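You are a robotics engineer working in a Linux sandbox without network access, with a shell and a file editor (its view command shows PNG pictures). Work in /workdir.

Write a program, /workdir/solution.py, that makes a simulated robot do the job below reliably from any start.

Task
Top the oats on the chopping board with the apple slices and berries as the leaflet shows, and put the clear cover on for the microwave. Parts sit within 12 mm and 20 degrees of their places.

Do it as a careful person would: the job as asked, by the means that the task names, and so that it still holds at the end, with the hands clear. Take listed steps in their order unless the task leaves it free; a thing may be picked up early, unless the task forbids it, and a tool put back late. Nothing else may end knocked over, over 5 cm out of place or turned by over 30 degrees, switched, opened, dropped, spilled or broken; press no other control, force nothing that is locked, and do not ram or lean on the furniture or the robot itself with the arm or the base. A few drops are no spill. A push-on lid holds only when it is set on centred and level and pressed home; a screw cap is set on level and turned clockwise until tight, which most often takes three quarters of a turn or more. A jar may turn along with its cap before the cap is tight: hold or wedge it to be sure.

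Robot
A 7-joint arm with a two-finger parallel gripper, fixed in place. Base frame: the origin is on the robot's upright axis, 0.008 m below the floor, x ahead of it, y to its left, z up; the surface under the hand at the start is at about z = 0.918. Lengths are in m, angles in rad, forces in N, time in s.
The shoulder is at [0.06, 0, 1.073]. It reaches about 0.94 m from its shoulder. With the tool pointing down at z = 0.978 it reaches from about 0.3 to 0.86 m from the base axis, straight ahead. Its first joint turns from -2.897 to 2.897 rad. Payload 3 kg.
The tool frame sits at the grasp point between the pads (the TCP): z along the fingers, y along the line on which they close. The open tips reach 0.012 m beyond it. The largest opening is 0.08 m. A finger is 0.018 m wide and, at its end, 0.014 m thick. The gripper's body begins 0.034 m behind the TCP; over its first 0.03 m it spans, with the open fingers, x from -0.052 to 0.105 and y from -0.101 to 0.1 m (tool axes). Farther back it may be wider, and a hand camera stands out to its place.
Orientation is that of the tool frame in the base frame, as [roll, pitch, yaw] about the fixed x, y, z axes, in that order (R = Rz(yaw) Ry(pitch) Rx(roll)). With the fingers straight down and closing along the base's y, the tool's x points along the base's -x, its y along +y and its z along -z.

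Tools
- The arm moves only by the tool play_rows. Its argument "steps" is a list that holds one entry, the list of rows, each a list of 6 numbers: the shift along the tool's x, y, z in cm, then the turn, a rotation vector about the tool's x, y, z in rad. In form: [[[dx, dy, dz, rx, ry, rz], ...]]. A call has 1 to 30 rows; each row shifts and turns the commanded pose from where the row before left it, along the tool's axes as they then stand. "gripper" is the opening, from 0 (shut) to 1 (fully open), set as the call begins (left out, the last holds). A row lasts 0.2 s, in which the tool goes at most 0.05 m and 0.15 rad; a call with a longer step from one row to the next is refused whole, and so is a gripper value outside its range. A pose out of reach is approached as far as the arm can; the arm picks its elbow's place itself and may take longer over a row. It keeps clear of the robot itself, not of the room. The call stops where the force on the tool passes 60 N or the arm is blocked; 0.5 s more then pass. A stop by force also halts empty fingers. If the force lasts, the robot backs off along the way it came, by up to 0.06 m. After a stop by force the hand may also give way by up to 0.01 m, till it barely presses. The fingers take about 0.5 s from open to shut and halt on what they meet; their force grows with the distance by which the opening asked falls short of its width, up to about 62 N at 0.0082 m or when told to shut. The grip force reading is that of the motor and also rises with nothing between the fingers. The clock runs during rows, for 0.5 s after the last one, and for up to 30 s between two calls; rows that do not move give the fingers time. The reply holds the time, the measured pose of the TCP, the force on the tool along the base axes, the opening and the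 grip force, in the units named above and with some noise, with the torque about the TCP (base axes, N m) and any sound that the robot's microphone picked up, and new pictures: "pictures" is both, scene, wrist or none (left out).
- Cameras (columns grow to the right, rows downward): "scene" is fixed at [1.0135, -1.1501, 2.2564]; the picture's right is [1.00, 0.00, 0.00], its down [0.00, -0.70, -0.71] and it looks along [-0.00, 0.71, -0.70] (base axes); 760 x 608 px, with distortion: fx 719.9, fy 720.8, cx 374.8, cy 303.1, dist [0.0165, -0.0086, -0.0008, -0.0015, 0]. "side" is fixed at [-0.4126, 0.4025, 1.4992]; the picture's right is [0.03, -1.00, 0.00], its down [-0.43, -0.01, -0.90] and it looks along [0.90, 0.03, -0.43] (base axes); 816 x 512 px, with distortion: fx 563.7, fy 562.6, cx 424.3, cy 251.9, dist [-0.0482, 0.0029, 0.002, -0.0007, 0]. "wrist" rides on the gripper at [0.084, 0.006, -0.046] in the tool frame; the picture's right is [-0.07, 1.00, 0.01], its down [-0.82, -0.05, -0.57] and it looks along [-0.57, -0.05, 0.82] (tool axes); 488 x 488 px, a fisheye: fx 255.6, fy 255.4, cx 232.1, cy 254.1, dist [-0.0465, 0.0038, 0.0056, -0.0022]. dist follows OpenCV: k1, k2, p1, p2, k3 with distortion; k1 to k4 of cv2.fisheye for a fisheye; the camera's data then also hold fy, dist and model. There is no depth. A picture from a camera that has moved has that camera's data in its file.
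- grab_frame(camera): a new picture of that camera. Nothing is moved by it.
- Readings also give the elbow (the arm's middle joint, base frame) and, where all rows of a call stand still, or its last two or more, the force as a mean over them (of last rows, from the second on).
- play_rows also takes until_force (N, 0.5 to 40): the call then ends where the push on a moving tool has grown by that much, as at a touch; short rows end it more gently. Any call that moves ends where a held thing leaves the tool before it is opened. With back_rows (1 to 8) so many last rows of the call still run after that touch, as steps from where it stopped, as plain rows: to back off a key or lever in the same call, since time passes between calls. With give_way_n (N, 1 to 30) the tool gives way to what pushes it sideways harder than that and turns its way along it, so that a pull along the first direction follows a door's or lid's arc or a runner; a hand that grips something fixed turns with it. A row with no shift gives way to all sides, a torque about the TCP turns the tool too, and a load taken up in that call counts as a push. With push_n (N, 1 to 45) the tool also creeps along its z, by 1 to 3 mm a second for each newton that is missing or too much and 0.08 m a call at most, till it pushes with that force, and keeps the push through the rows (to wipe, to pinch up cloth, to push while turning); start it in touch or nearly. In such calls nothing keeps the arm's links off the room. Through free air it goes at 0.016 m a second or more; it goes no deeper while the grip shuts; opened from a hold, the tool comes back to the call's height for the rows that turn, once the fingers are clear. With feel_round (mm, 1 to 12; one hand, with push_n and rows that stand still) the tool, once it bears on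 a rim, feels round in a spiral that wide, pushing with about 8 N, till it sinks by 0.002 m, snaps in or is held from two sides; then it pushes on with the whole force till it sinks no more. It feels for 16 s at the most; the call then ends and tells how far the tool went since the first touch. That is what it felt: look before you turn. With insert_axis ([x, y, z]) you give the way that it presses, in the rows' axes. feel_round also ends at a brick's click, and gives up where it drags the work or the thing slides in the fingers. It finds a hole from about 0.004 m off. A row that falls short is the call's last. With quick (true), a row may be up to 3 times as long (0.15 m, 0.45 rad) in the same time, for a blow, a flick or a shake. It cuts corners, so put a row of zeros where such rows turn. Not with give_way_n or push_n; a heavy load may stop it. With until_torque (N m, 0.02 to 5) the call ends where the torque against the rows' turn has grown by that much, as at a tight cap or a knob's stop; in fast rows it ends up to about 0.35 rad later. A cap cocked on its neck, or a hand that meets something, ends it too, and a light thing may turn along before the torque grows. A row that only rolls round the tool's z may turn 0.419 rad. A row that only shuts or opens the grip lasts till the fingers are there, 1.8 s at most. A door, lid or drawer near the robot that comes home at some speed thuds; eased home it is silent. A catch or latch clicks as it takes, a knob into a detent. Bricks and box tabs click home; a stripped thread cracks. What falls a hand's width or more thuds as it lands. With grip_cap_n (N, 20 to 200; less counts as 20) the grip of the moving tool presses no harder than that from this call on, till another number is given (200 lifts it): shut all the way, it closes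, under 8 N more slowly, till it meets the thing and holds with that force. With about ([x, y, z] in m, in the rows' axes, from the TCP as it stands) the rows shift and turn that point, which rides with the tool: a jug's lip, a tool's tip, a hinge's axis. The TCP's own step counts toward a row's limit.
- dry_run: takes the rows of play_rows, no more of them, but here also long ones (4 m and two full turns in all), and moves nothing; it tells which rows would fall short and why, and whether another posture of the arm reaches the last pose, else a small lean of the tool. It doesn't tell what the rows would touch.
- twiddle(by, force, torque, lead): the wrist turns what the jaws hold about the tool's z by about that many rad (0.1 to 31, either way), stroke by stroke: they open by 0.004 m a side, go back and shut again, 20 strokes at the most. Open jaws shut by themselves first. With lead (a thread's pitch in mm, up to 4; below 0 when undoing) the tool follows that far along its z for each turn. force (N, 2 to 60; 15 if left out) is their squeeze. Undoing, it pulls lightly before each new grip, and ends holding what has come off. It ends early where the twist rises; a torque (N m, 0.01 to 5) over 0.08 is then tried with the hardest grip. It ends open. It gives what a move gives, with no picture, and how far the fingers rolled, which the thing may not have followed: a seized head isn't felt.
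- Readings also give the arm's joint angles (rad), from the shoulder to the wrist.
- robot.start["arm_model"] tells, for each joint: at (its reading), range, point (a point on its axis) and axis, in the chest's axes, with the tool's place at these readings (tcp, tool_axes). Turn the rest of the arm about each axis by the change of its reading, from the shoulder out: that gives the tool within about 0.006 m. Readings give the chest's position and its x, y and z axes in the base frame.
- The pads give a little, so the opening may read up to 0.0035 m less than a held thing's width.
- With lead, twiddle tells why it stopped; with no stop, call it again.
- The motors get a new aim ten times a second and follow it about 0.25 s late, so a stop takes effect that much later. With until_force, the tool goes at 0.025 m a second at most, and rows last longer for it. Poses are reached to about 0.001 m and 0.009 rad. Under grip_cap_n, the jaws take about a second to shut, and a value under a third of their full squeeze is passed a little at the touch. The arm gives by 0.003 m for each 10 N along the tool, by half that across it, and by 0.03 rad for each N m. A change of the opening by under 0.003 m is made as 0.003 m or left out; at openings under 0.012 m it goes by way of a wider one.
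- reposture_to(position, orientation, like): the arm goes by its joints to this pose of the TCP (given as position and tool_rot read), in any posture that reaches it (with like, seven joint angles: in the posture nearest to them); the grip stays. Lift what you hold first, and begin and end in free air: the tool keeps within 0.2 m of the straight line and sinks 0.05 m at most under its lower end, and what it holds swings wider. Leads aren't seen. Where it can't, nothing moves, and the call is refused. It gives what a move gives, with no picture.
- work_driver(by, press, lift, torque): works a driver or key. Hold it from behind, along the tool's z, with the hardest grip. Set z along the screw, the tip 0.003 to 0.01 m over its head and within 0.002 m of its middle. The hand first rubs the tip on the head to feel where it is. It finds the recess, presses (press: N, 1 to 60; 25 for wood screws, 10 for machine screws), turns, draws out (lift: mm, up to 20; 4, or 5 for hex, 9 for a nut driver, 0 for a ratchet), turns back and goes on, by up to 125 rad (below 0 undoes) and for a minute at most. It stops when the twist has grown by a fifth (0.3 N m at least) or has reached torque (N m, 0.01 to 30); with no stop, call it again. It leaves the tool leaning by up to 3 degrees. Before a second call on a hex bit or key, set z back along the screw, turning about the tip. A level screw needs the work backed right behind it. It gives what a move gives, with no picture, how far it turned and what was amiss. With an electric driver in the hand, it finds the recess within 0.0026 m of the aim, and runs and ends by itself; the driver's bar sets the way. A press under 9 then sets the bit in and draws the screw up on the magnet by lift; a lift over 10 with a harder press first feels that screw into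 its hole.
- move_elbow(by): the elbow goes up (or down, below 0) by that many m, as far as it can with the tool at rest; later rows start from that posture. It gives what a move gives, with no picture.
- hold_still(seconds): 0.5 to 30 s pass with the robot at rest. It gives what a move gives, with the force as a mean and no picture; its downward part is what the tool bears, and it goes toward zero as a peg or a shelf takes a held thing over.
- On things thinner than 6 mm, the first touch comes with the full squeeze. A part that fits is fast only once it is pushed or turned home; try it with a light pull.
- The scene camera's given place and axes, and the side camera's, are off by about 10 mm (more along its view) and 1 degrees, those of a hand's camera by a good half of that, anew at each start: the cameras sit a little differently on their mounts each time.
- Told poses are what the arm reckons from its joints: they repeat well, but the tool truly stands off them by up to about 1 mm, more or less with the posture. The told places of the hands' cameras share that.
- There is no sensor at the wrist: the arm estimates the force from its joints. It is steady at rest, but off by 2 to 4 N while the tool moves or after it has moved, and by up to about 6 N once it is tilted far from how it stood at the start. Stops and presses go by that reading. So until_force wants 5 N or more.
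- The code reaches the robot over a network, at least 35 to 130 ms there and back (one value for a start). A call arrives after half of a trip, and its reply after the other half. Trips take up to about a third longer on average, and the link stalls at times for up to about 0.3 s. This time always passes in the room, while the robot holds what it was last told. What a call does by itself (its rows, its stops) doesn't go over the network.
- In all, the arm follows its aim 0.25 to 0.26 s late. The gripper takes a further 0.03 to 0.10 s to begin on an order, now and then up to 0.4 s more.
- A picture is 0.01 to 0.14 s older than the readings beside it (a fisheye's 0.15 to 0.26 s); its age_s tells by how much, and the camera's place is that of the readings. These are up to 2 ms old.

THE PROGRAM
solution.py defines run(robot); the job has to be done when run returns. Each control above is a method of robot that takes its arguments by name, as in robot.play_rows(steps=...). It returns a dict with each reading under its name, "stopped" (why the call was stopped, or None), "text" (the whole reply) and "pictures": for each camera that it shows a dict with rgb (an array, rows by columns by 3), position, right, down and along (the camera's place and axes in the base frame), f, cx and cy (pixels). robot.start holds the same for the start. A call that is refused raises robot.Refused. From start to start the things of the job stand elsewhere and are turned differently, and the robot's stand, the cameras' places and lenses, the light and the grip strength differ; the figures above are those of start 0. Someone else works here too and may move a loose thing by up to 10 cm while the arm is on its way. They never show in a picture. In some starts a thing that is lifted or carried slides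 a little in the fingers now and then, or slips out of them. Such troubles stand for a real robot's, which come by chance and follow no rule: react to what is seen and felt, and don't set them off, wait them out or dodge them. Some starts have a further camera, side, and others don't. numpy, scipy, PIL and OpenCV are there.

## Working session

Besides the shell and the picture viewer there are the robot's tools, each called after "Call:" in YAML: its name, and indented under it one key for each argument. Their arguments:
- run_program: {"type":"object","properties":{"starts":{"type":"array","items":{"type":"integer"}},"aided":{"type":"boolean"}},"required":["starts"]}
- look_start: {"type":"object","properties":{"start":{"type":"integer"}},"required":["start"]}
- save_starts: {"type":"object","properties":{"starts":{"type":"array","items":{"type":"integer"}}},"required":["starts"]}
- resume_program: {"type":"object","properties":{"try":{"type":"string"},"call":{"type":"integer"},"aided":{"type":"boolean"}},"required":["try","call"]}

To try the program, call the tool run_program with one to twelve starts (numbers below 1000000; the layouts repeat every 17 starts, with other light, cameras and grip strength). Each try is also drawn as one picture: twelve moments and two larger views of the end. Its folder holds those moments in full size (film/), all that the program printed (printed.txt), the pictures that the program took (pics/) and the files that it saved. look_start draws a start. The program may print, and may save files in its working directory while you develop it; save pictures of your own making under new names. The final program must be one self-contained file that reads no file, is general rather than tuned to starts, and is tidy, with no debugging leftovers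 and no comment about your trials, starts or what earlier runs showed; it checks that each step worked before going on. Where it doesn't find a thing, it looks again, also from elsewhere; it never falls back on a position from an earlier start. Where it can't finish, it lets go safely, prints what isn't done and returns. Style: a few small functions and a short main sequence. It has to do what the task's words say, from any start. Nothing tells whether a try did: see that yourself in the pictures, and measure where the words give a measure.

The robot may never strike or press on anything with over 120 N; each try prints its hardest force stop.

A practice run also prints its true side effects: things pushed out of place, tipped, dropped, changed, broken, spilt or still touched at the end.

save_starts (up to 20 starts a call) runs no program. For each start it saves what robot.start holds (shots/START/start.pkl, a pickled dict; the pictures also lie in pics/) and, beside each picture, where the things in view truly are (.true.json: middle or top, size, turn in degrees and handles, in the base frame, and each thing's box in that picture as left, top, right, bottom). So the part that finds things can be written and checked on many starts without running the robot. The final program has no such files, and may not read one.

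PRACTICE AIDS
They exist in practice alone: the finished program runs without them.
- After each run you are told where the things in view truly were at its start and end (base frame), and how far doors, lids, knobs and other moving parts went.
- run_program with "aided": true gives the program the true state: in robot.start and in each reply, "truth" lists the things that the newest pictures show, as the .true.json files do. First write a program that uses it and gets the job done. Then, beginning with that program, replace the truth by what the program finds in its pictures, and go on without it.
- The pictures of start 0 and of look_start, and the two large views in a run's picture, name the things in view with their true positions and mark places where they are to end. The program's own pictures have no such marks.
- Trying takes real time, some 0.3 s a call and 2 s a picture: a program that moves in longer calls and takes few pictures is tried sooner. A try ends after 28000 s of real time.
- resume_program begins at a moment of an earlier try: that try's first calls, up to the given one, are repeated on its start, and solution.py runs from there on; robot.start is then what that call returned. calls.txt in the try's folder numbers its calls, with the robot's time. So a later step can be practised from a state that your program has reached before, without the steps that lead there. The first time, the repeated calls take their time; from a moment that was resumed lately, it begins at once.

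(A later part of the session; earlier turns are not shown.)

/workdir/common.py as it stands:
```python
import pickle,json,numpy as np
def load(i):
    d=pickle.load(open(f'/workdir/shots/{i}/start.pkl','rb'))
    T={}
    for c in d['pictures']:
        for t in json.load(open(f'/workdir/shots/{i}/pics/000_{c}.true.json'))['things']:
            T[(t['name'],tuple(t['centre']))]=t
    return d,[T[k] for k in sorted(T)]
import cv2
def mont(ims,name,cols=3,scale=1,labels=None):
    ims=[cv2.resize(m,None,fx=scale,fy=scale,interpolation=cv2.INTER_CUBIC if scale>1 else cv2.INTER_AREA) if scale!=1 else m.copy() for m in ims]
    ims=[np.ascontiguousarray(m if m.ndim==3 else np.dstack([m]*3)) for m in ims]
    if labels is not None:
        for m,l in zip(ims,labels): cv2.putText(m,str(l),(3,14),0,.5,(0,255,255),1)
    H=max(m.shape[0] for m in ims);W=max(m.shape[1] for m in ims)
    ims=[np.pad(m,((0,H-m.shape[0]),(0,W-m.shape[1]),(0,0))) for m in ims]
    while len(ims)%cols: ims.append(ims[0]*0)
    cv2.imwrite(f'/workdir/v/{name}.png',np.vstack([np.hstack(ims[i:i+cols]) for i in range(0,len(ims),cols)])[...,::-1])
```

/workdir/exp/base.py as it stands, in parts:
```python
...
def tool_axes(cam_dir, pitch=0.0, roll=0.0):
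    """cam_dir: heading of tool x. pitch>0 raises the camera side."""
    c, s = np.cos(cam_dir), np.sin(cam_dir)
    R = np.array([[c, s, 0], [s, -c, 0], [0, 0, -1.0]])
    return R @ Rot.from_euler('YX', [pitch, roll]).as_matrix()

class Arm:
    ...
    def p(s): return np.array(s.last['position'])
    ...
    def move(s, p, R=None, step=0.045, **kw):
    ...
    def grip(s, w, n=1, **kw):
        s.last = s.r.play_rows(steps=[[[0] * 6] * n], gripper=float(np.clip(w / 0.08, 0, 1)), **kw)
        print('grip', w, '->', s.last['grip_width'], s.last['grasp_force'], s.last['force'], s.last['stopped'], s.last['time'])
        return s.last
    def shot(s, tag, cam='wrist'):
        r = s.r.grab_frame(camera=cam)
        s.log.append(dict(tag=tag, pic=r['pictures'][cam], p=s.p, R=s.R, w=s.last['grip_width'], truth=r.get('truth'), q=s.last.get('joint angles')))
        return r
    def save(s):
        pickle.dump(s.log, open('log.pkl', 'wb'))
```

View /workdir/v/a.png

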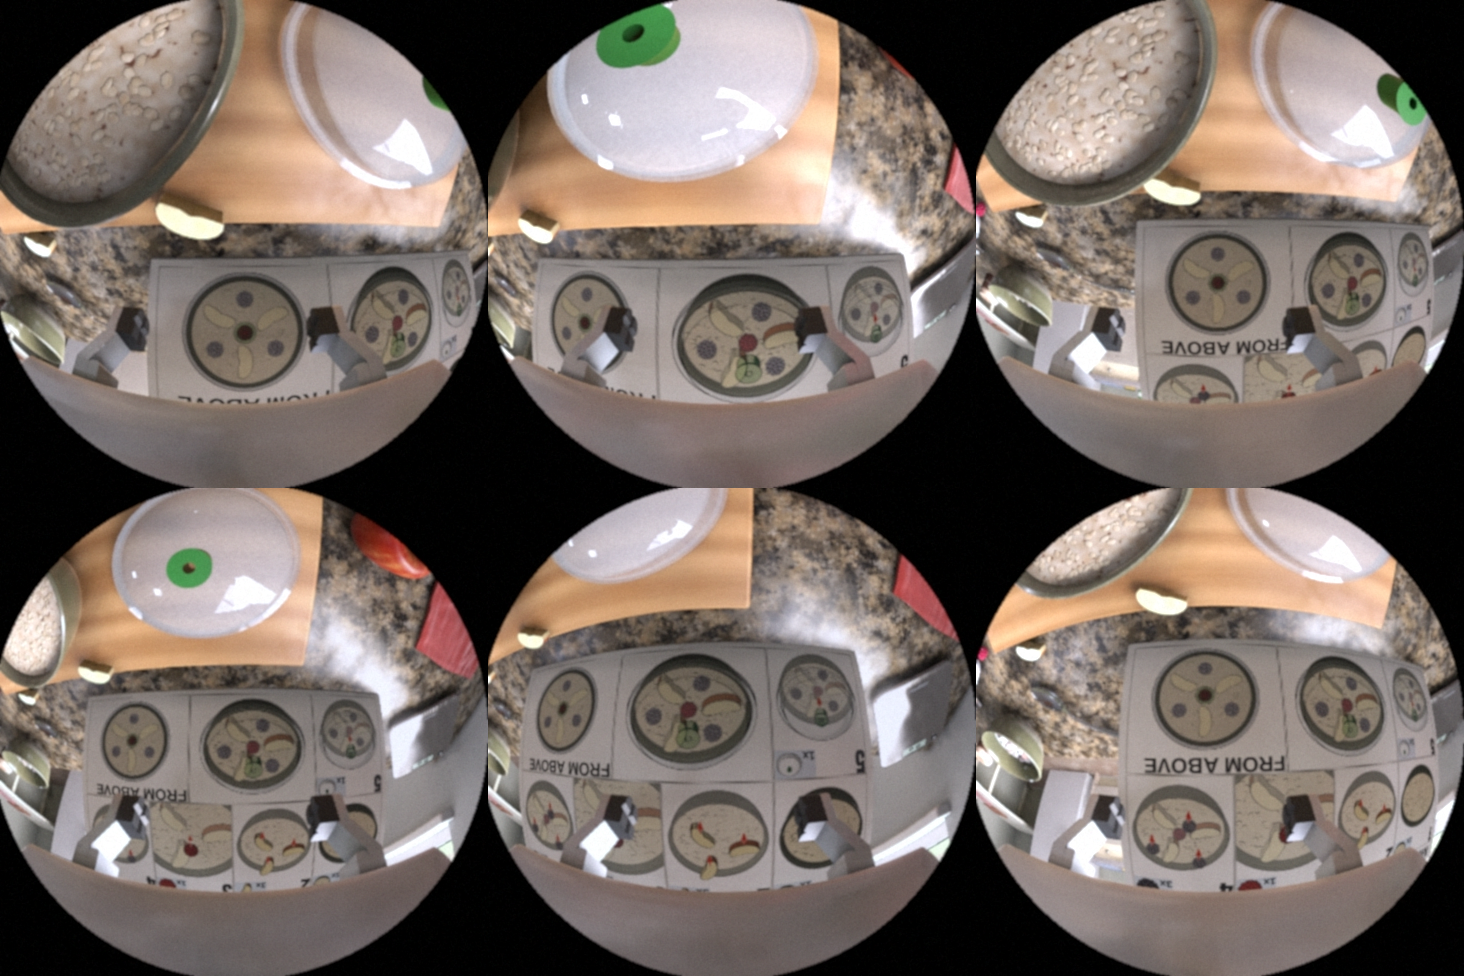

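View /workdir/v/b.png

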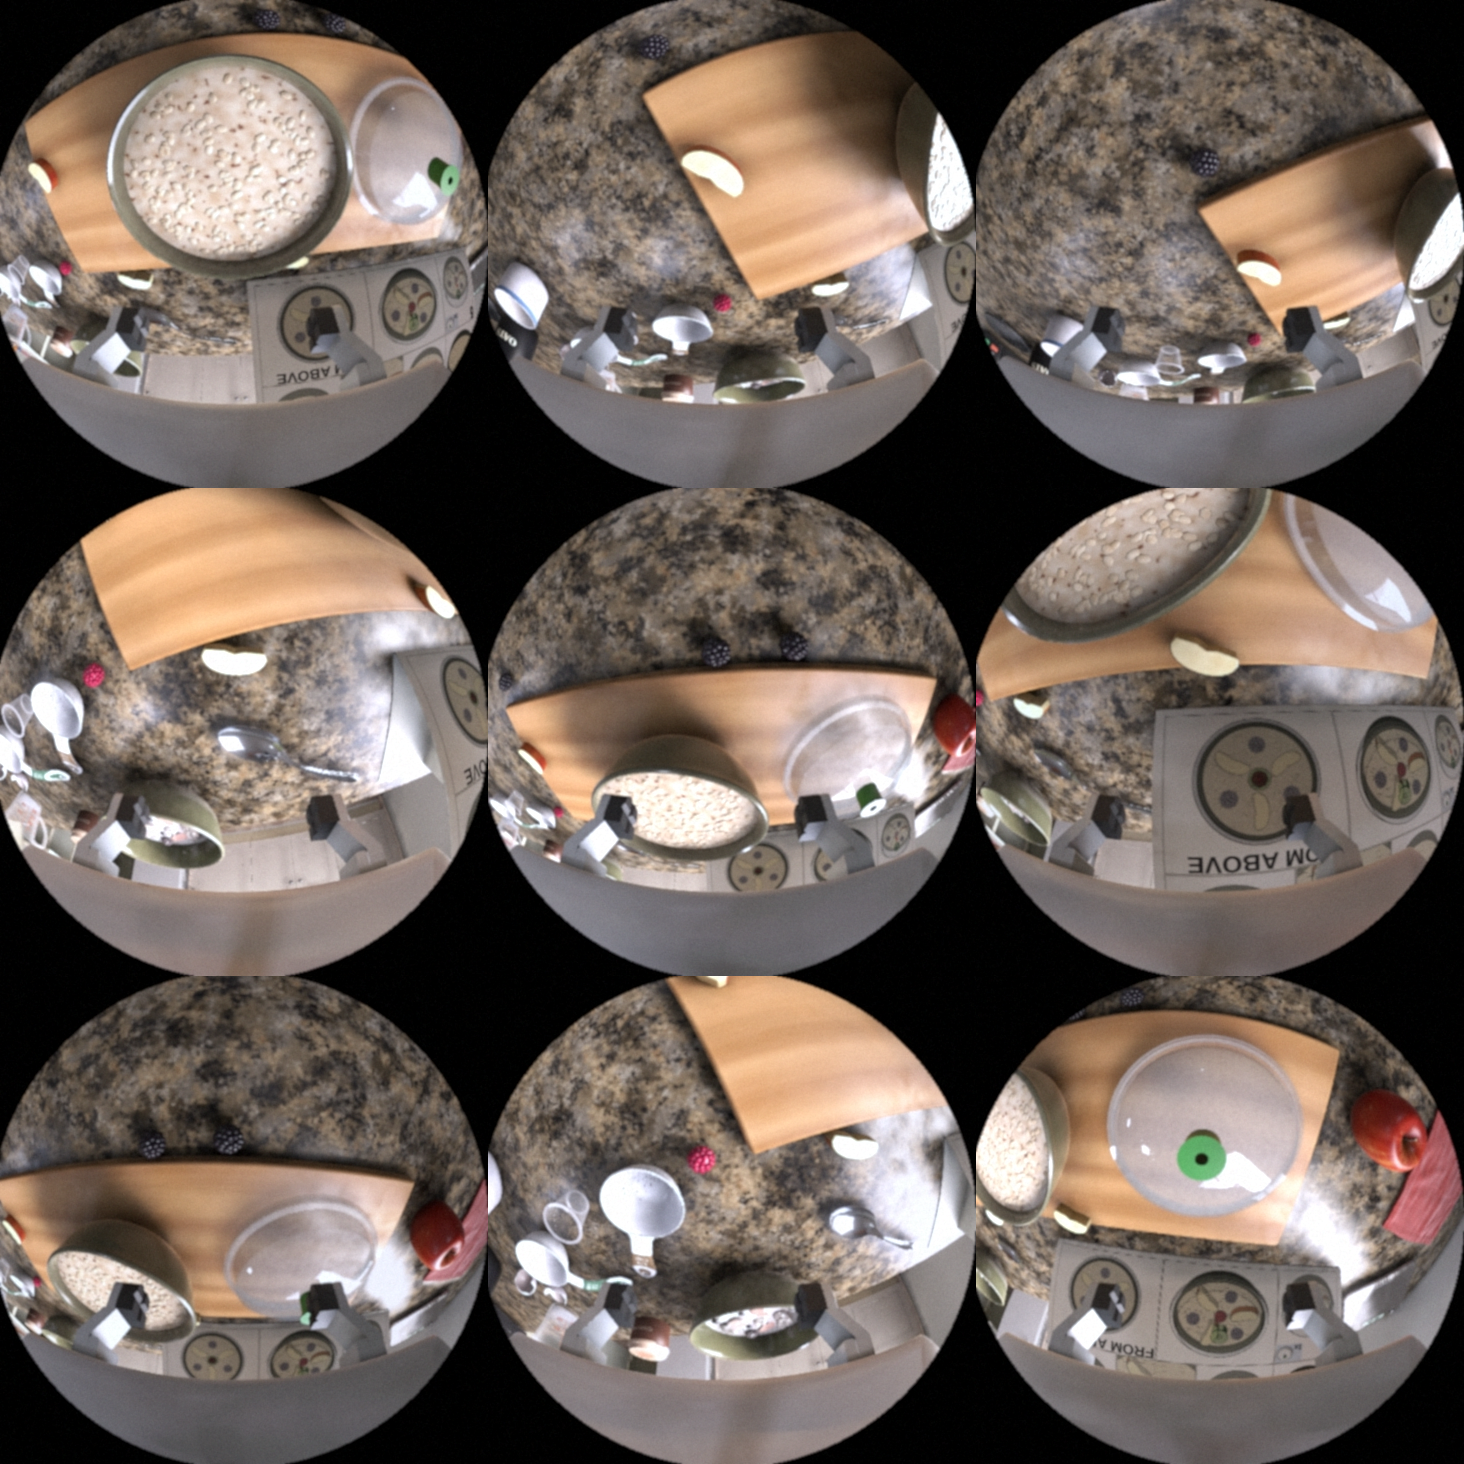

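```bash
cd /workdir; cat > geo.py <<'E'
import numpy as np, cv2, itertools
from scipy.spatial.transform import Rotation as Rot
from scipy.optimize import least_squares
class View:
    fix = np.zeros(6)
    def __init__(s, pic):
        s.pic = pic; s.rgb = pic['rgb']
        s.A0 = Rot.from_matrix(np.column_stack([pic['right'], pic['down'], pic['along']])).as_matrix(); s.c0 = np.array(pic['position'])
        s.K = np.array([[pic['f'], 0, pic['cx']], [0, pic.get('fy', pic['f']), pic['cy']], [0, 0, 1.]]); s.D = np.array(pic['dist'], float)
        s.fish = pic['model'] == 'fisheye'
    @property
    def A(s): return s.A0 @ Rot.from_rotvec(s.fix[3:]).as_matrix() if s.fish else s.A0
    @property
    def c(s): return s.c0 + s.A0 @ s.fix[:3] if s.fish else s.c0
    def px(s, P):
        q = (np.asarray(P) - s.c) @ s.A
        if s.fish:
            r = np.hypot(q[..., 0], q[..., 1]) + 1e-12; t = np.arctan2(r, q[..., 2]); t2 = t * t
            k = t * (1 + t2 * (s.D[0] + t2 * (s.D[1] + t2 * (s.D[2] + t2 * s.D[3])))) / r
            k = np.where(t < 1.3, k, 1e3)
        else:
            r2 = (q[..., 0] ** 2 + q[..., 1] ** 2) / q[..., 2] ** 2
            k = (1 + r2 * (s.D[0] + r2 * s.D[1])) / q[..., 2]
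        return q[..., :2] * k[..., None] * [s.K[0, 0], s.K[1, 1]] + s.K[:2, 2]
    def local(s, uv):
        n = cv2.fisheye.undistortPoints(np.array(uv, float).reshape(-1, 1, 2), s.K, s.D)[:, 0]
        d = np.c_[n, np.ones(len(n))]; return d / np.linalg.norm(d, axis=1)[:, None]
    def sample(s, P, img=None, interp=cv2.INTER_LINEAR):
        return cv2.remap(s.rgb if img is None else img, s.px(P).astype(np.float32), None, interp)
def grid(c, half, res, z, ex=(0, -1, 0), ey=(-1, 0, 0)):
    hx, hy = (half, half) if np.isscalar(half) else half
    a = np.arange(-hx, hx + 1e-9, res); b = np.arange(-hy, hy + 1e-9, res)
    return np.array([c[0], c[1], z]) + a[None, :, None] * np.array(ex) + b[:, None, None] * np.array(ey)
def tri(c1, d1, c2, d2):
    n = np.cross(d1, d2); n2 = (n * n).sum(1) + 1e-12; b = c2 - c1
    s = (np.cross(b, d2) * n).sum(1) / n2; t = (np.cross(b, d1) * n).sum(1) / n2
    gap = (b * n).sum(1) / np.sqrt(n2)
    return (c1 + d1 * s[:, None] + c2 + d2 * t[:, None]) / 2, gap / np.hypot(s, t), np.minimum(s, t), np.sqrt(n2)
def calib(V, verbose=True):
    sift = cv2.SIFT_create(1500, contrastThreshold=0.02)
    F = [sift.detectAndCompute(cv2.cvtColor(v.rgb, cv2.COLOR_RGB2GRAY), None) for v in V]
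    Ls = [v.local([k.pt for k in f[0]]) for v, f in zip(V, F)]
    M = []
    for i, j in itertools.combinations(range(len(V)), 2):
        for m, n in cv2.BFMatcher().knnMatch(F[i][1], F[j][1], 2):
            if m.distance < 0.7 * n.distance: M.append([i, j, *Ls[i][m.queryIdx], *Ls[j][m.trainIdx]])
    M = np.array(M); A0 = np.array([v.A0 for v in V]); C0 = np.array([v.c0 for v in V])
    def f(x, M):
        A = A0 @ Rot.from_rotvec(x[3:]).as_matrix(); C = C0 + A0 @ x[:3]; i = M[:, 0].astype(int); j = M[:, 1].astype(int)
        return tri(C[i], np.einsum('nab,nb->na', A[i], M[:, 2:5]), C[j], np.einsum('nab,nb->na', A[j], M[:, 5:8]))
    x = np.zeros(6)
    for tol in (0.04, 0.008, 0.004):
        P, e, d, s = f(x, M); k = (abs(e) < tol) & (d > 0.06) & (d < 0.8) & (s > 0.1)
        x = least_squares(lambda x: np.r_[f(x, M[k])[1], x * [.3, .3, .3, .15, .15, .15]], x, loss='soft_l1', f_scale=tol / 4).x
    P, e, d, s = f(x, M[k])
    if verbose: print('n', k.sum(), 'fix mm', (x[:3] * 1000).round(1), 'deg', np.degrees(x[3:]).round(2), 'rms px', round(e.std() * 245, 2))
    return x, P
E
python3 -c "
from common import *; from geo import *
L=pickle.load(open('runs/003_start6/log.pkl','rb'))
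V=[View(l['pic']) for l in L[:15]]
x,P=calib(V); View.fix=x
h,e=np.histogram(P[:,2],np.arange(.89,1.0,.002)); print([(round(a,3),b) for a,b in zip(e.tolist(),h.tolist()) if b>20])
d=np.radians(47);u=np.array([np.cos(d),np.sin(d),0]);v=np.array([np.sin(d),-np.cos(d),0]);C=np.array([.516,.738,.91])
Q=P-C;k=(abs(Q@u)<.1)&(abs(Q@v)<.19)&(Q[:,2]>.02);Q=Q[k]
r=least_squares(lambda a:Q@u-(a[0]+a[1]*Q[:,2]+a[2]*(Q@v)),[0,0,0],loss='cauchy',f_scale=.001).x;print(r,len(Q),np.degrees(np.arctan(r[1])))
ex=v+r[2]*u;ex/=np.linalg.norm(ex);ey=-(np.array([0,0,1])+r[1]*u);ey-=ex*(ex@ey);ey/=np.linalg.norm(ey)
O=C+r[0]*u
c=O-ey*.062+ex*.132
G=grid(c,.06,.00012,c[2],ex,ey)
im=np.mean([V[i].sample(G,None,cv2.INTER_CUBIC) for i in (0,)],0);im=np.clip((im-20)*2.1,0,255).astype(np.uint8)
mont([im],'a',1)
"
```

```text
n 2469 fix mm [ 4.2  1.8 -7.4] deg [-0.19  0.51 -0.  ] rms px 0.45
[(0.902, 46), (0.904, 128), (0.906, 233), (0.908, 360), (0.91, 139), (0.912, 120), (0.914, 86), (0.916, 71), (0.918, 53), (0.92, 34), (0.922, 22), (0.95, 29), (0.952, 32), (0.954, 37), (0.958, 33), (0.964, 23), (0.966, 21), (0.968, 22), (0.97, 21), (0.974, 57), (0.976, 71), (0.984, 26), (0.986, 26), (0.988, 25), (0.99, 29), (0.992, 27), (0.994, 23)]
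[-0.08894043  0.55797493 -0.01316964] 1004 29.160421642951835
```

View /workdir/v/a.png

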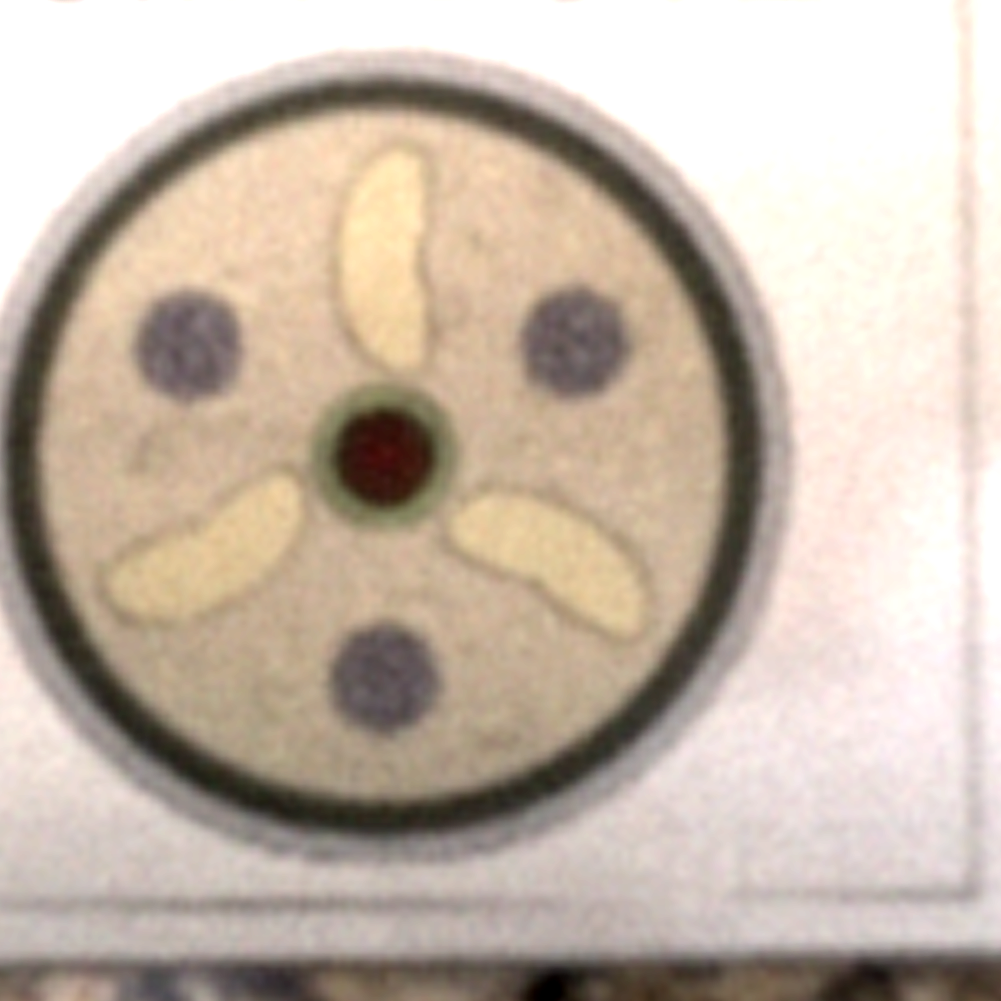

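```bash
cd /workdir
cat > exp/e2.py <<'E'

def run(robot):
    a = Arm(robot)
    def truth(show=True):
        T = robot.grab_frame(camera='scene')['truth']
        T = T['things'] if isinstance(T, dict) else T
        return T
    T = robot.start['truth']
    get = lambda n, T=T: [t for t in T if t['name'] == n]
    B = get('oat bowl')[0]; bowl = np.array(B['centre']); zb = B['foot_top_z'][0]
    Z = np.array([0, 0, 1.0]); hi = zb + 0.13
    at = lambda c, z: np.array([c[0], c[1], z])
    R = tool_axes(np.radians(220))
    a.move([0.58, 0.33, hi], R, gripper=0)
    a.shot('shut')
    a.move([0.6, 0.33, zb + 0.025], tool_axes(np.radians(317)))
    r = a.move([0.6, 0.33, zb], step=0.002, until_force=5); print(r['text'], zb)
    a.move([0.6, 0.33, hi])
    def carry(t, h, dest, h2, zg, ws, cap, zrel):
        c = np.array(t['centre'])
        a.move(at(c, hi), tool_axes(h), gripper=0.5)
        a.move(at(c, zg + 0.04)); a.shot('pre')
        a.move(at(c, zg), tool_axes(h), step=0.01); a.move(at(c, zg), tool_axes(h), step=0.01)
        a.shot('open')
        for w in ws: a.grip(w, 3, grip_cap_n=cap)
        a.shot('held0')
        a.move(at(c, hi + (0.03 if zrel else 0))); a.shot('held')
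        a.move(at(dest, hi + (0.03 if zrel else 0)), tool_axes(h2)); a.shot('over')
        a.move(at(dest, zb + 0.075 + zrel), tool_axes(h2), step=0.02)
        r = a.move(at(dest, zb + 0.045 + zrel), tool_axes(h2), step=0.001, until_force=5); print(r['text'])
        a.shot('down')
        a.grip(a.last['grip_width'] + 0.008, 3)
        a.move(at(dest, hi + 0.03), step=0.02); r = a.shot('after'); print([x for x in r['truth'] if x['name'] in (t['name'], 'oat bowl')])
    pol = lambda r, d: bowl + r * np.array([np.cos(np.radians(d)), np.sin(np.radians(d)), 0])
    s = get('apple slice')
    s0 = [t for t in s if t['yaw'] == 77][0]
    carry(s0, np.radians(257), pol(0.039, 47), np.radians(227), zb + 0.015, [0.02, 0.017, 0.014, 0], 20, 0)
    b = sorted(get('blackberry'), key=lambda t: t['centre'][1])
    carry(b[0], np.radians(227), pol(0.044, 107), np.radians(287), b[0]['centre'][2] + 0.005, [0.026, 0.023, 0.02, 0.017, 0], 200, 0)
    carry(get('raspberry')[0], np.radians(227 + 90), bowl, np.radians(227), 0.925, [0], 20, 0)
    c = get('microwave cover')[0]
    carry(c, np.radians(227), bowl, np.radians(227), c['foot_top_z'][1] - 0.004, [0], 20, 0.06)
    a.save()
E
cat exp/base.py exp/e2.py > solution.py
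python3 -c "
from common import *; from geo import *
L=pickle.load(open('runs/003_start6/log.pkl','rb'))
ims=[]
for i in (0,1,10,2):
    d,T=load(i); v=View(d['pictures']['side']); p=np.array(d['position'])
    al=p-v.c; ex=(0,-1,0) if abs(al[0])>abs(al[1])*1.5 and al[0]>0 else (1,0,0)
    print(i,al)
    G=grid(p,.17,.0007,p[2]+.12,ex,(0,0,-1)); m=v.sample(G,None,cv2.INTER_CUBIC)
    for k in range(-3,4): m[::4,int((.17+k*.05)/.0007)]=(255,0,0)
    for k in range(0,6): m[int((.29-k*.05)/.0007),::4]=(255,0,0)
    ims.append(m)
mont(ims,'a',2)
"
```

```text
0 [ 0.6696  0.0247 -0.1937]
1 [-1.3329  1.1918 -0.1722]
10 [ 0.606   0.0625 -0.0813]
2 [-1.051   1.5003 -0.1639]
```

Call:
run_program:
  starts: [6]
  aided: true

```text
start 6: the program ran to its end; ended at 90 s after 84 calls; force stops 0; side effects: bk black0 broken; bk rasp broken; picture: runs/004_start6/film.png
truly, at the start (base frame, m): oat bowl middle [0.489, 0.421, 0.956], turned -37.0 degrees; apple slice middle [0.61, 0.264, 0.931], turned 77.0 degrees; blackberry middle [0.541, 0.189, 0.92], turned -41.0 degrees; apple slice middle [0.686, 0.426, 0.918], turned -65.0 degrees; blackberry middle [0.378, 0.363, 0.921], turned 115.0 degrees; apple slice middle [0.533, 0.528, 0.931], turned -67.0 degrees; blackberry middle [0.335, 0.399, 0.921], turned -137.0 degrees; raspberry middle [0.75, 0.325, 0.92], turned 30.0 degrees; microwave cover middle [0.361, 0.541, 0.956], turned -35.0 degrees; chopping board middle [0.474, 0.445, 0.916], turned -43.0 degrees; apple middle [0.207, 0.616, 0.942], turned -124.0 degrees; leaflet middle [0.516, 0.738, 1.035], turned -43.0 degrees
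truly, at the end (base frame, m): oat bowl middle [0.489, 0.425, 0.956], turned -36.0 degrees; apple slice middle [0.516, 0.452, 0.984], turned 48.0 degrees; blackberry middle [0.477, 0.465, 0.987], turned 19.0 degrees; apple slice middle [0.686, 0.426, 0.918], turned -65.0 degrees; blackberry middle [0.378, 0.363, 0.921], turned 115.0 degrees; apple slice middle [0.533, 0.528, 0.931], turned -67.0 degrees; blackberry middle [0.335, 0.399, 0.921], turned -137.0 degrees; raspberry middle [0.476, 0.436, 0.981], turned -173.0 degrees; microwave cover middle [0.489, 0.422, 1.014], turned -35.0 degrees; chopping board middle [0.474, 0.445, 0.916], turned -43.0 degrees; spoon middle [0.742, 0.541, 0.918], turned -86.0 degrees; leaflet middle [0.516, 0.738, 1.035], turned -43.0 degrees; apple middle [0.207, 0.616, 0.942], turned -124.0 degrees; quarter-cup measure middle [0.836, 0.302, 0.921], turned 11.0 degrees; breakfast bowl middle [0.89, 0.446, 0.943], turned -124.0 degrees; small plastic cup middle [0.839, 0.224, 0.928], turned -153.0 degrees
 the force on the tool changed by as much as was asked; the commanded pose now lies on the row's line, as far along as the tool got
grip 0.016399999999999998 -> 0.0164 0.0 [0.4, 1.4, 0.4] None 71.6
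move [0.489 0.421 1.083] err [-0.7 -0.4 -0.7] 0.0 t 73.2 F [1.1, 0.9, -1.0] w 0.0164 0.1
[{'name': 'oat bowl', 'centre': [0.489, 0.421, 0.956], 'size': [0.15, 0.148, 0.067], 'yaw': -37.0, 'tilt': 0, 'foot_top_z': [0.923, 0.99]}, {'name': 'raspberry', 'centre': [0.477, 0.434, 0.981], 'size': [0.021, 0.02, 0.021], 'yaw': -173.0, 'tilt': 88, 'foot_top_z': [0.967, 0.995]}]
move [0.361 0.541 1.053] err [0.5 0.7 0.7] 0.15 t 74.7 F [0.6, 0.1, 0.7] w 0.0403 0.0
move [0.361 0.541 1.025] err [ 0.1 -0.1  0. ] 0.14 t 75.4 F [1.0, 0.3, -0.5] w 0.0403 0.0
move [0.361 0.541 0.985] err [ 0.2 -0.1 -0.2] 0.13 t 77.0 F [0.2, 0.1, -0.4] w 0.0403 0.1
move [0.361 0.541 0.985] err [ 0.1 -0.3  0.7] 0.13 t 77.7 F [0.3, 0.5, -0.8] w 0.0403 0.0
grip 0 -> 0.025 19.0 [0.4, 0.5, -0.9] None 79.7
move [0.361 0.541 1.083] err [ 0.   0.1 -0.1] 0.15 t 80.9 F [0.9, -0.2, -2.0] w 0.025 18.7
move [0.489 0.421 1.083] err [-0.2 -0.4 -0.3] 0.1 t 82.4 F [0.2, 1.1, -0.3] w 0.025 18.8
move [0.489 0.421 1.058] err [ 0.   0.3 -0.3] 0.03 t 83.4 F [1.4, 0.0, -1.5] w 0.025 19.1
stopped stopped in row 17: the force on the tool changed by as much as was asked; the commanded pose now lies on the row's line, as far along as the tool got
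move [0.489 0.421 1.028] err [ 0.   0.9 15.9] 0.03 t 87.3 F [-1.3, 0.2, 0.6] w 0.025 18.7
time: 87.3
position: [0.489, 0.4219, 1.0439]
tool_rot: [3.142, 0.0, -2.321]
force: [-1.3, 0.2, 0.6]
wrist_torque: [-0.08, -0.27, -0.03]
grip_width: 0.025
grasp_force: 18.7
joint angles: [0.663, 0.185, 0.12, 1.904, -0.026, 1.054, -0.024]
elbow: [0.1629, 0.0929, 1.369]
joints allow a turn about the tool's z of: [2.094, -3.665]
chest position: [-0.0, -0.0001, 1.073]
chest axes: [[1.0, 0.0, 0.0], [0.0, 1.0, 0.0], [0.0, 0.0, 1.0]]
stopped in row 17: the force on the tool changed by as much as was asked; the commanded pose now lies on the row's line, as far along as the tool got
grip 0.033 -> 0.033 0.1 [-1.3, 0.3, 0.3] None 88.9
move [0.489 0.421 1.083] err [ 0.  -0.1 -0.9] 0.12 t 89.9 F [0.3, 0.0, -1.3] w 0.033 0.1
[{'name': 'oat bowl', 'centre': [0.489, 0.425, 0.956], 'size': [0.15, 0.148, 0.067], 'yaw': -36.0, 'tilt': 0, 'foot_top_z': [0.923, 0.99]}, {'name': 'microwave cover', 'centre': [0.489, 0.422, 1.014], 'size': [0.163, 0.161, 0.066], 'yaw': -35.0, 'tilt': 0, 'foot_top_z': [0.981, 1.047]}]
```

View /workdir/v/a.png

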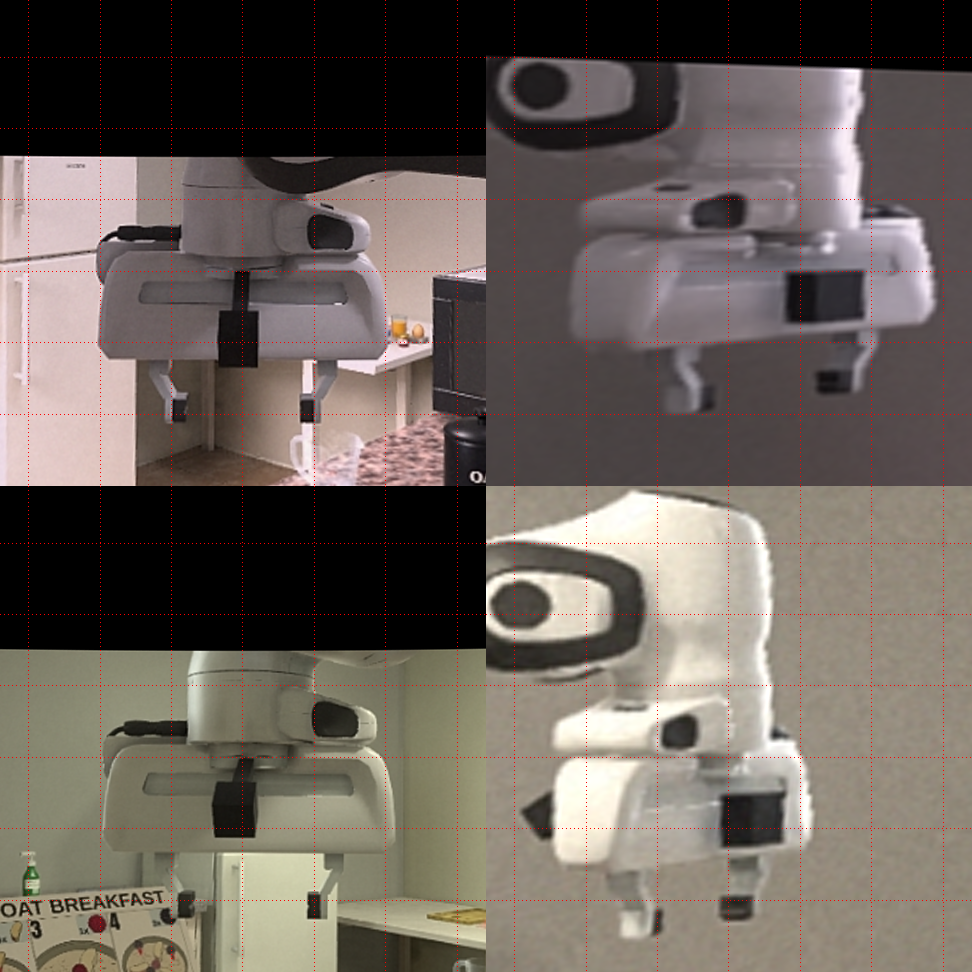

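```bash
cd /workdir; grep -v -E "^(chest|elbow|joint|wrist_t|tool_rot|time|grip_w|grasp_f|stopped in)" runs/004_start6/printed.txt | cut -c1-250 | sed 's/stopped stopped in row/STOP/; s/the force on the tool.*//' | head -62
```

```text
move [0.58  0.33  1.053] err [-0.1  0.2  0.2] 0.33 t 1.8 F [-0.7, 0.1, 0.3] w 0.0 30.3
move [0.6   0.33  0.948] err [ 0.  -0.8 -0.6] 0.34 t 5.0 F [-1.3, 0.0, -0.8] w 0.0 29.6
STOP 9: 
move [0.6   0.33  0.923] err [ 0.4 -0.4 11.7] 0.21 t 7.4 F [0.4, 0.4, 1.6] w 0.0 30.0
position: [0.6004, 0.3296, 0.9347]
force: [0.4, 0.4, 1.6]
move [0.6   0.33  1.053] err [-0.3  0.4 -0.8] 0.26 t 8.5 F [0.0, -0.4, -1.4] w 0.0 30.4
move [0.61  0.264 1.053] err [-0.2  0.3  1. ] 0.27 t 10.7 F [1.6, 1.5, 0.6] w 0.0399 0.2
move [0.61  0.264 0.978] err [-0.1 -0.7 -0. ] 0.29 t 11.6 F [0.5, 0.1, -1.2] w 0.0399 0.0
move [0.61  0.264 0.938] err [-0.1 -0.1 -0.5] 0.3 t 13.2 F [0.1, 0.7, -0.5] w 0.0399 0.0
move [0.61  0.264 0.938] err [-0.1 -0.1 -0.1] 0.29 t 13.9 F [0.1, 0.7, -0.6] w 0.0399 0.0
grip 0.02 -> 0.021 0.0 [-0.3, 0.4, -1.2] None 15.7
grip 0.017 -> 0.0181 8.0 [-0.3, 0.3, -1.1] None 17.8
grip 0.014 -> 0.0176 17.9 [-0.3, 0.3, -1.2] None 18.9
grip 0 -> 0.0176 18.2 [-0.4, 0.3, -1.2] None 20.0
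move [0.61  0.264 1.053] err [0.3 0.2 0.9] 0.06 t 21.2 F [0.9, 0.7, -1.2] w 0.0176 18.5
move [0.5156 0.4495 1.053 ] err [-0.1  0.7 -1.1] 0.12 t 22.9 F [1.1, 0.7, -0.1] w 0.0176 18.2
move [0.5156 0.4495 0.998 ] err [ 0.6 -0.3 -0.5] 0.14 t 24.1 F [1.0, 1.8, -0.7] w 0.0176 18.1
STOP 11: 
move [0.5156 0.4495 0.968 ] err [ 0.7 -0.4 22.7] 0.08 t 26.8 F [-0.3, -0.1, 0.0] w 0.0176 17.8
position: [0.5163, 0.4491, 0.9907]
force: [-0.3, -0.1, 0.0]
grip 0.0256 -> 0.0256 0.0 [-0.1, -0.1, -0.4] None 28.2
move [0.5156 0.4495 1.083 ] err [-0.6  0.2  0.6] 0.17 t 29.9 F [0.0, 0.1, 0.1] w 0.0256 0.0
[{'name': 'oat bowl', 'centre': [0.489, 0.421, 0.956], 'size': [0.15, 0.148, 0.067], 'yaw': -37.0, 'tilt': 0, 'foot_top_z': [0.923, 0.99]}, {'name': 'apple slice', 'centre': [0.516, 0.449, 0.984], 'size': [0.046, 0.018, 0.016], 'yaw': 47.0, 'tilt': 0
move [0.541 0.189 1.053] err [-0.6  0.1  0.2] 0.08 t 32.4 F [0.5, 0.2, -0.4] w 0.0397 0.1
move [0.541 0.189 0.965] err [ 0.4  0.5 -0.7] 0.0 t 33.5 F [1.4, -0.2, -0.8] w 0.0397 0.0
move [0.541 0.189 0.925] err [ 0.  -0.8  0.8] 0.41 t 35.6 F [0.4, 0.9, -0.3] w 0.0397 0.1
move [0.541 0.189 0.925] err [ 0.1  0.2 -0.4] 0.16 t 36.4 F [0.6, 0.8, -1.4] w 0.0397 0.0
grip 0.026 -> 0.0256 0.1 [0.6, 0.8, -1.4] None 37.7
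grip 0.023 -> 0.0227 0.0 [0.5, 0.8, -1.4] None 38.9
grip 0.02 -> 0.0206 2.9 [0.5, 0.7, -1.4] None 40.0
grip 0.017 -> 0.0164 7.5 [0.5, 0.8, -1.4] stopped in row 3: the held thing left the tool; the commanded pose is now the measured one 41.0
grip 0 -> 0.0086 36.2 [0.5, 0.8, -1.4] None 42.3
move [0.541 0.189 1.053] err [-1.1  0.2  0.5] 0.13 t 43.5 F [1.4, 1.2, 0.0] w 0.0086 36.1
move [0.4761 0.4631 1.053 ] err [ 1.3  0.5 -0.6] 0.36 t 45.7 F [0.8, 0.8, -1.7] w 0.0086 36.4
move [0.4761 0.4631 0.998 ] err [ 0.2 -0.5  0.4] 0.29 t 46.9 F [-1.0, 1.0, 0.5] w 0.0086 36.3
STOP 12: 
move [0.4761 0.4631 0.968 ] err [ 0.5 -0.5 22.6] 0.29 t 49.9 F [-0.5, 0.1, 0.4] w 0.0086 37.1
position: [0.4766, 0.4626, 0.9906]
force: [-0.5, 0.1, 0.4]
grip 0.0166 -> 0.0166 0.1 [-0.4, 0.2, 0.1] None 51.2
move [0.4761 0.4631 1.083 ] err [-0.7  0.1 -0.2] 0.0 t 52.8 F [0.4, 1.8, 0.6] w 0.0166 0.1
[{'name': 'oat bowl', 'centre': [0.489, 0.421, 0.956], 'size': [0.15, 0.148, 0.067], 'yaw': -37.0, 'tilt': 0, 'foot_top_z': [0.923, 0.99]}, {'name': 'blackberry', 'centre': [0.477, 0.463, 0.987], 'size': [0.022, 0.021, 0.022], 'yaw': 18.0, 'tilt': 90
move [0.75  0.325 1.053] err [-0.3  1.2  0.2] 0.11 t 55.5 F [0.6, 0.2, -1.1] w 0.0397 0.0
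move [0.75  0.325 0.965] err [ 0.6 -0.4 -0. ] 0.06 t 57.2 F [-0.5, 2.1, 0.0] w 0.0397 0.1
move [0.75  0.325 0.925] err [ 0.5 -0.7 -0.3] 0.1 t 58.8 F [0.4, 0.3, -0.1] w 0.0397 0.0
move [0.75  0.325 0.925] err [-0.5  0.8 -0.3] 0.1 t 59.5 F [0.4, 0.7, -0.8] w 0.0397 0.1
grip 0 -> 0.0115 17.1 [1.6, 0.0, 1.2] None 61.9
move [0.75  0.325 1.053] err [-0.2  0.2  0.5] 0.07 t 63.2 F [0.9, 1.9, -0.8] w 0.0086 19.2
move [0.489 0.421 1.053] err [ 0.4 -0.2 -0.5] 0.35 t 66.2 F [0.5, 0.6, 0.4] w 0.0084 18.2
move [0.489 0.421 0.998] err [ 0.1 -0.3  0.3] 0.37 t 67.4 F [0.1, -0.1, 0.7] w 0.0084 19.3
STOP 12: 
move [0.489 0.421 0.968] err [ 0.3 -0.2 23.2] 0.5 t 70.3 F [0.3, 1.3, 0.9] w 0.0084 19.0
position: [0.4893, 0.4208, 0.9912]
force: [0.3, 1.3, 0.9]
grip 0.016399999999999998 -> 0.0164 0.0 [0.4, 1.4, 0.4] None 71.6
move [0.489 0.421 1.083] err [-0.7 -0.4 -0.7] 0.0 t 73.2 F [1.1, 0.9, -1.0] w 0.0164 0.1
[{'name': 'oat bowl', 'centre': [0.489, 0.421, 0.956], 'size': [0.15, 0.148, 0.067], 'yaw': -37.0, 'tilt': 0, 'foot_top_z': [0.923, 0.99]}, {'name': 'raspberry', 'centre': [0.477, 0.434, 0.981], 'size': [0.021, 0.02, 0.021], 'yaw': -173.0, 'tilt': 88
move [0.361 0.541 1.053] err [0.5 0.7 0.7] 0.15 t 74.7 F [0.6, 0.1, 0.7] w 0.0403 0.0
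move [0.361 0.541 1.025] err [ 0.1 -0.1  0. ] 0.14 t 75.4 F [1.0, 0.3, -0.5] w 0.0403 0.0
move [0.361 0.541 0.985] err [ 0.2 -0.1 -0.2] 0.13 t 77.0 F [0.2, 0.1, -0.4] w 0.0403 0.1
```

```bash
cd /workdir; python3 -c "
from common import *
L=pickle.load(open('runs/004_start6/log.pkl','rb'))
k=[2,4,6,9,11,13,16,18,20,25,27,28]
mont([L[i]['pic']['rgb'][150:420,90:400] if i<25 else L[i]['pic']['rgb'][150:420,90:400] for i in k],'a',4,1.15,[L[i]['tag'] for i in k])
"
```

```text
(no output)
```

View /workdir/v/a.png

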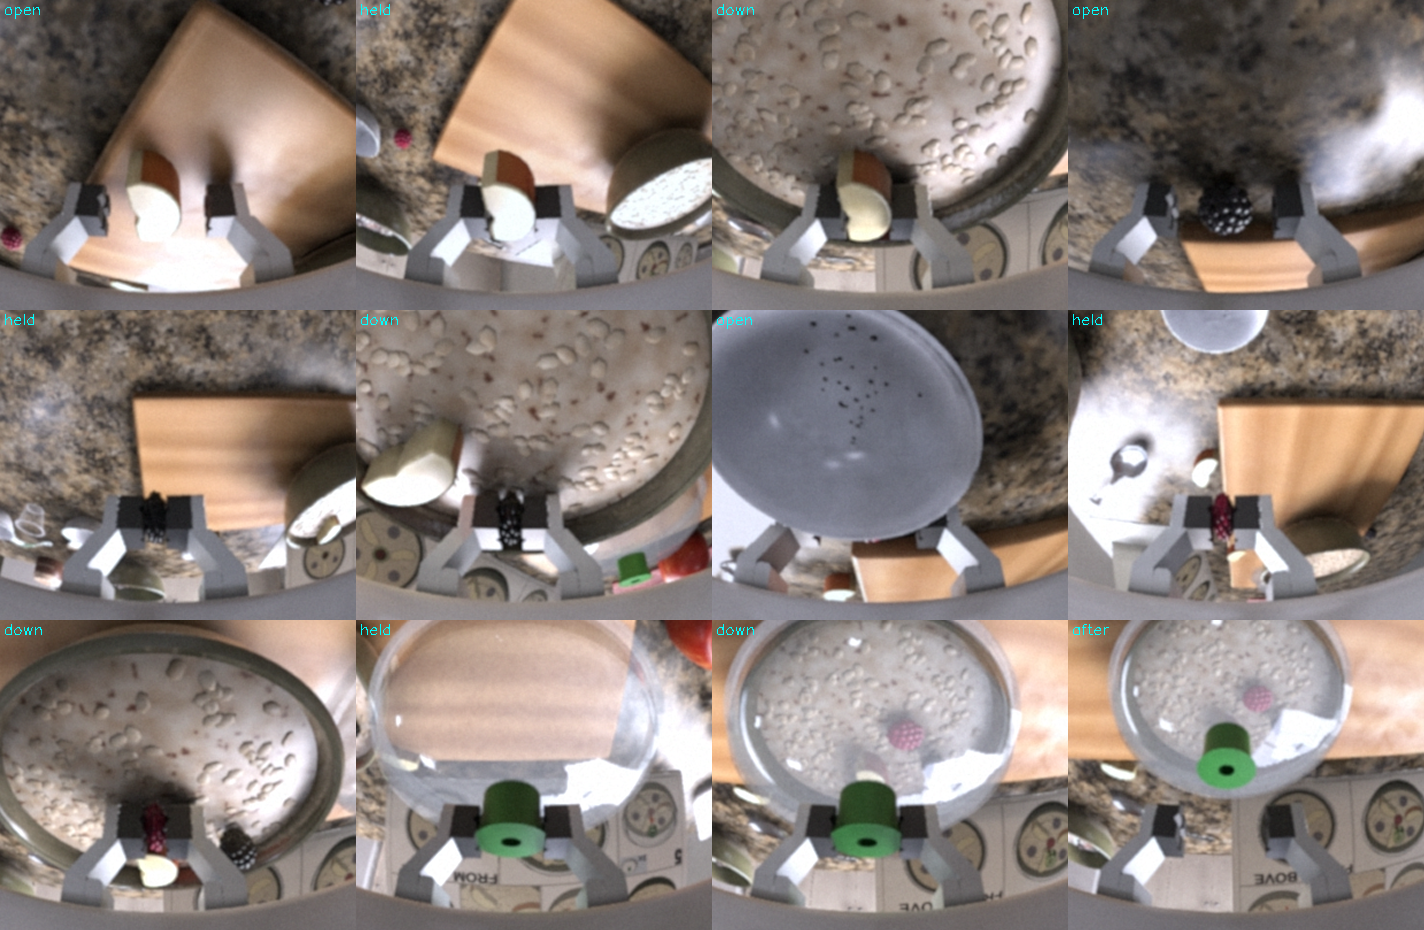

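```bash
cd /workdir
python3 -c "
from common import *; from geo import *
ims=[]
for i in range(20):
    d,T=load(i); v=View(d['pictures']['scene'])
    print(i,v.c.round(2),v.pic['f'],v.rgb.shape,v.pic['model'],end='; ')
    G=grid((.5,.2),(.75,.55),.005,.925); ims.append(v.sample(G))
mont(ims,'a',5,1,range(20))
"
```

```text
0 [ 1.01 -1.15  2.26] 719.9 (608, 760, 3) radial; 1 [ 1.44 -1.6   1.54] 810.7 (608, 760, 3) radial; 2 [-0.1   0.46  1.81] 609.3 (608, 760, 3) radial; 3 [0.06 0.4  2.07] 529.9 (608, 760, 3) radial; 4 [-0.37  0.41  1.49] 576.2 (608, 760, 3) radial; 5 [ 0.11 -0.03  2.23] 538.1 (608, 760, 3) radial; 6 [-0.29  0.43  1.67] 598.3 (608, 760, 3) radial; 7 [-0.07  0.45  1.81] 584.0 (608, 760, 3) radial; 8 [ 1.18 -1.08  1.87] 538.8 (608, 760, 3) radial; 9 [0.12 0.12 2.25] 449.8 (608, 760, 3) radial; 10 [ 0.87 -1.58  1.96] 688.1 (608, 760, 3) radial; 11 [ 1.24 -1.84  2.14] 843.6 (608, 760, 3) radial; 12 [0.12 0.41 2.14] 515.7 (608, 760, 3) radial; 13 [-0.05  0.36  1.99] 544.1 (608, 760, 3) radial; 14 [-0.4   0.34  1.3 ] 518.1 (608, 760, 3) radial; 15 [-0.05  0.53  1.92] 514.9 (608, 760, 3) radial; 16 [-0.11  0.6   1.84] 587.7 (608, 760, 3) radial; 17 [0.04 0.43 2.16] 468.6 (608, 760, 3) radial; 18 [0.01 0.44 1.99] 532.8 (608, 760, 3) radial; 19 [ 1.01 -1.29  2.27] 693.1 (608, 760, 3) radial; 
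```

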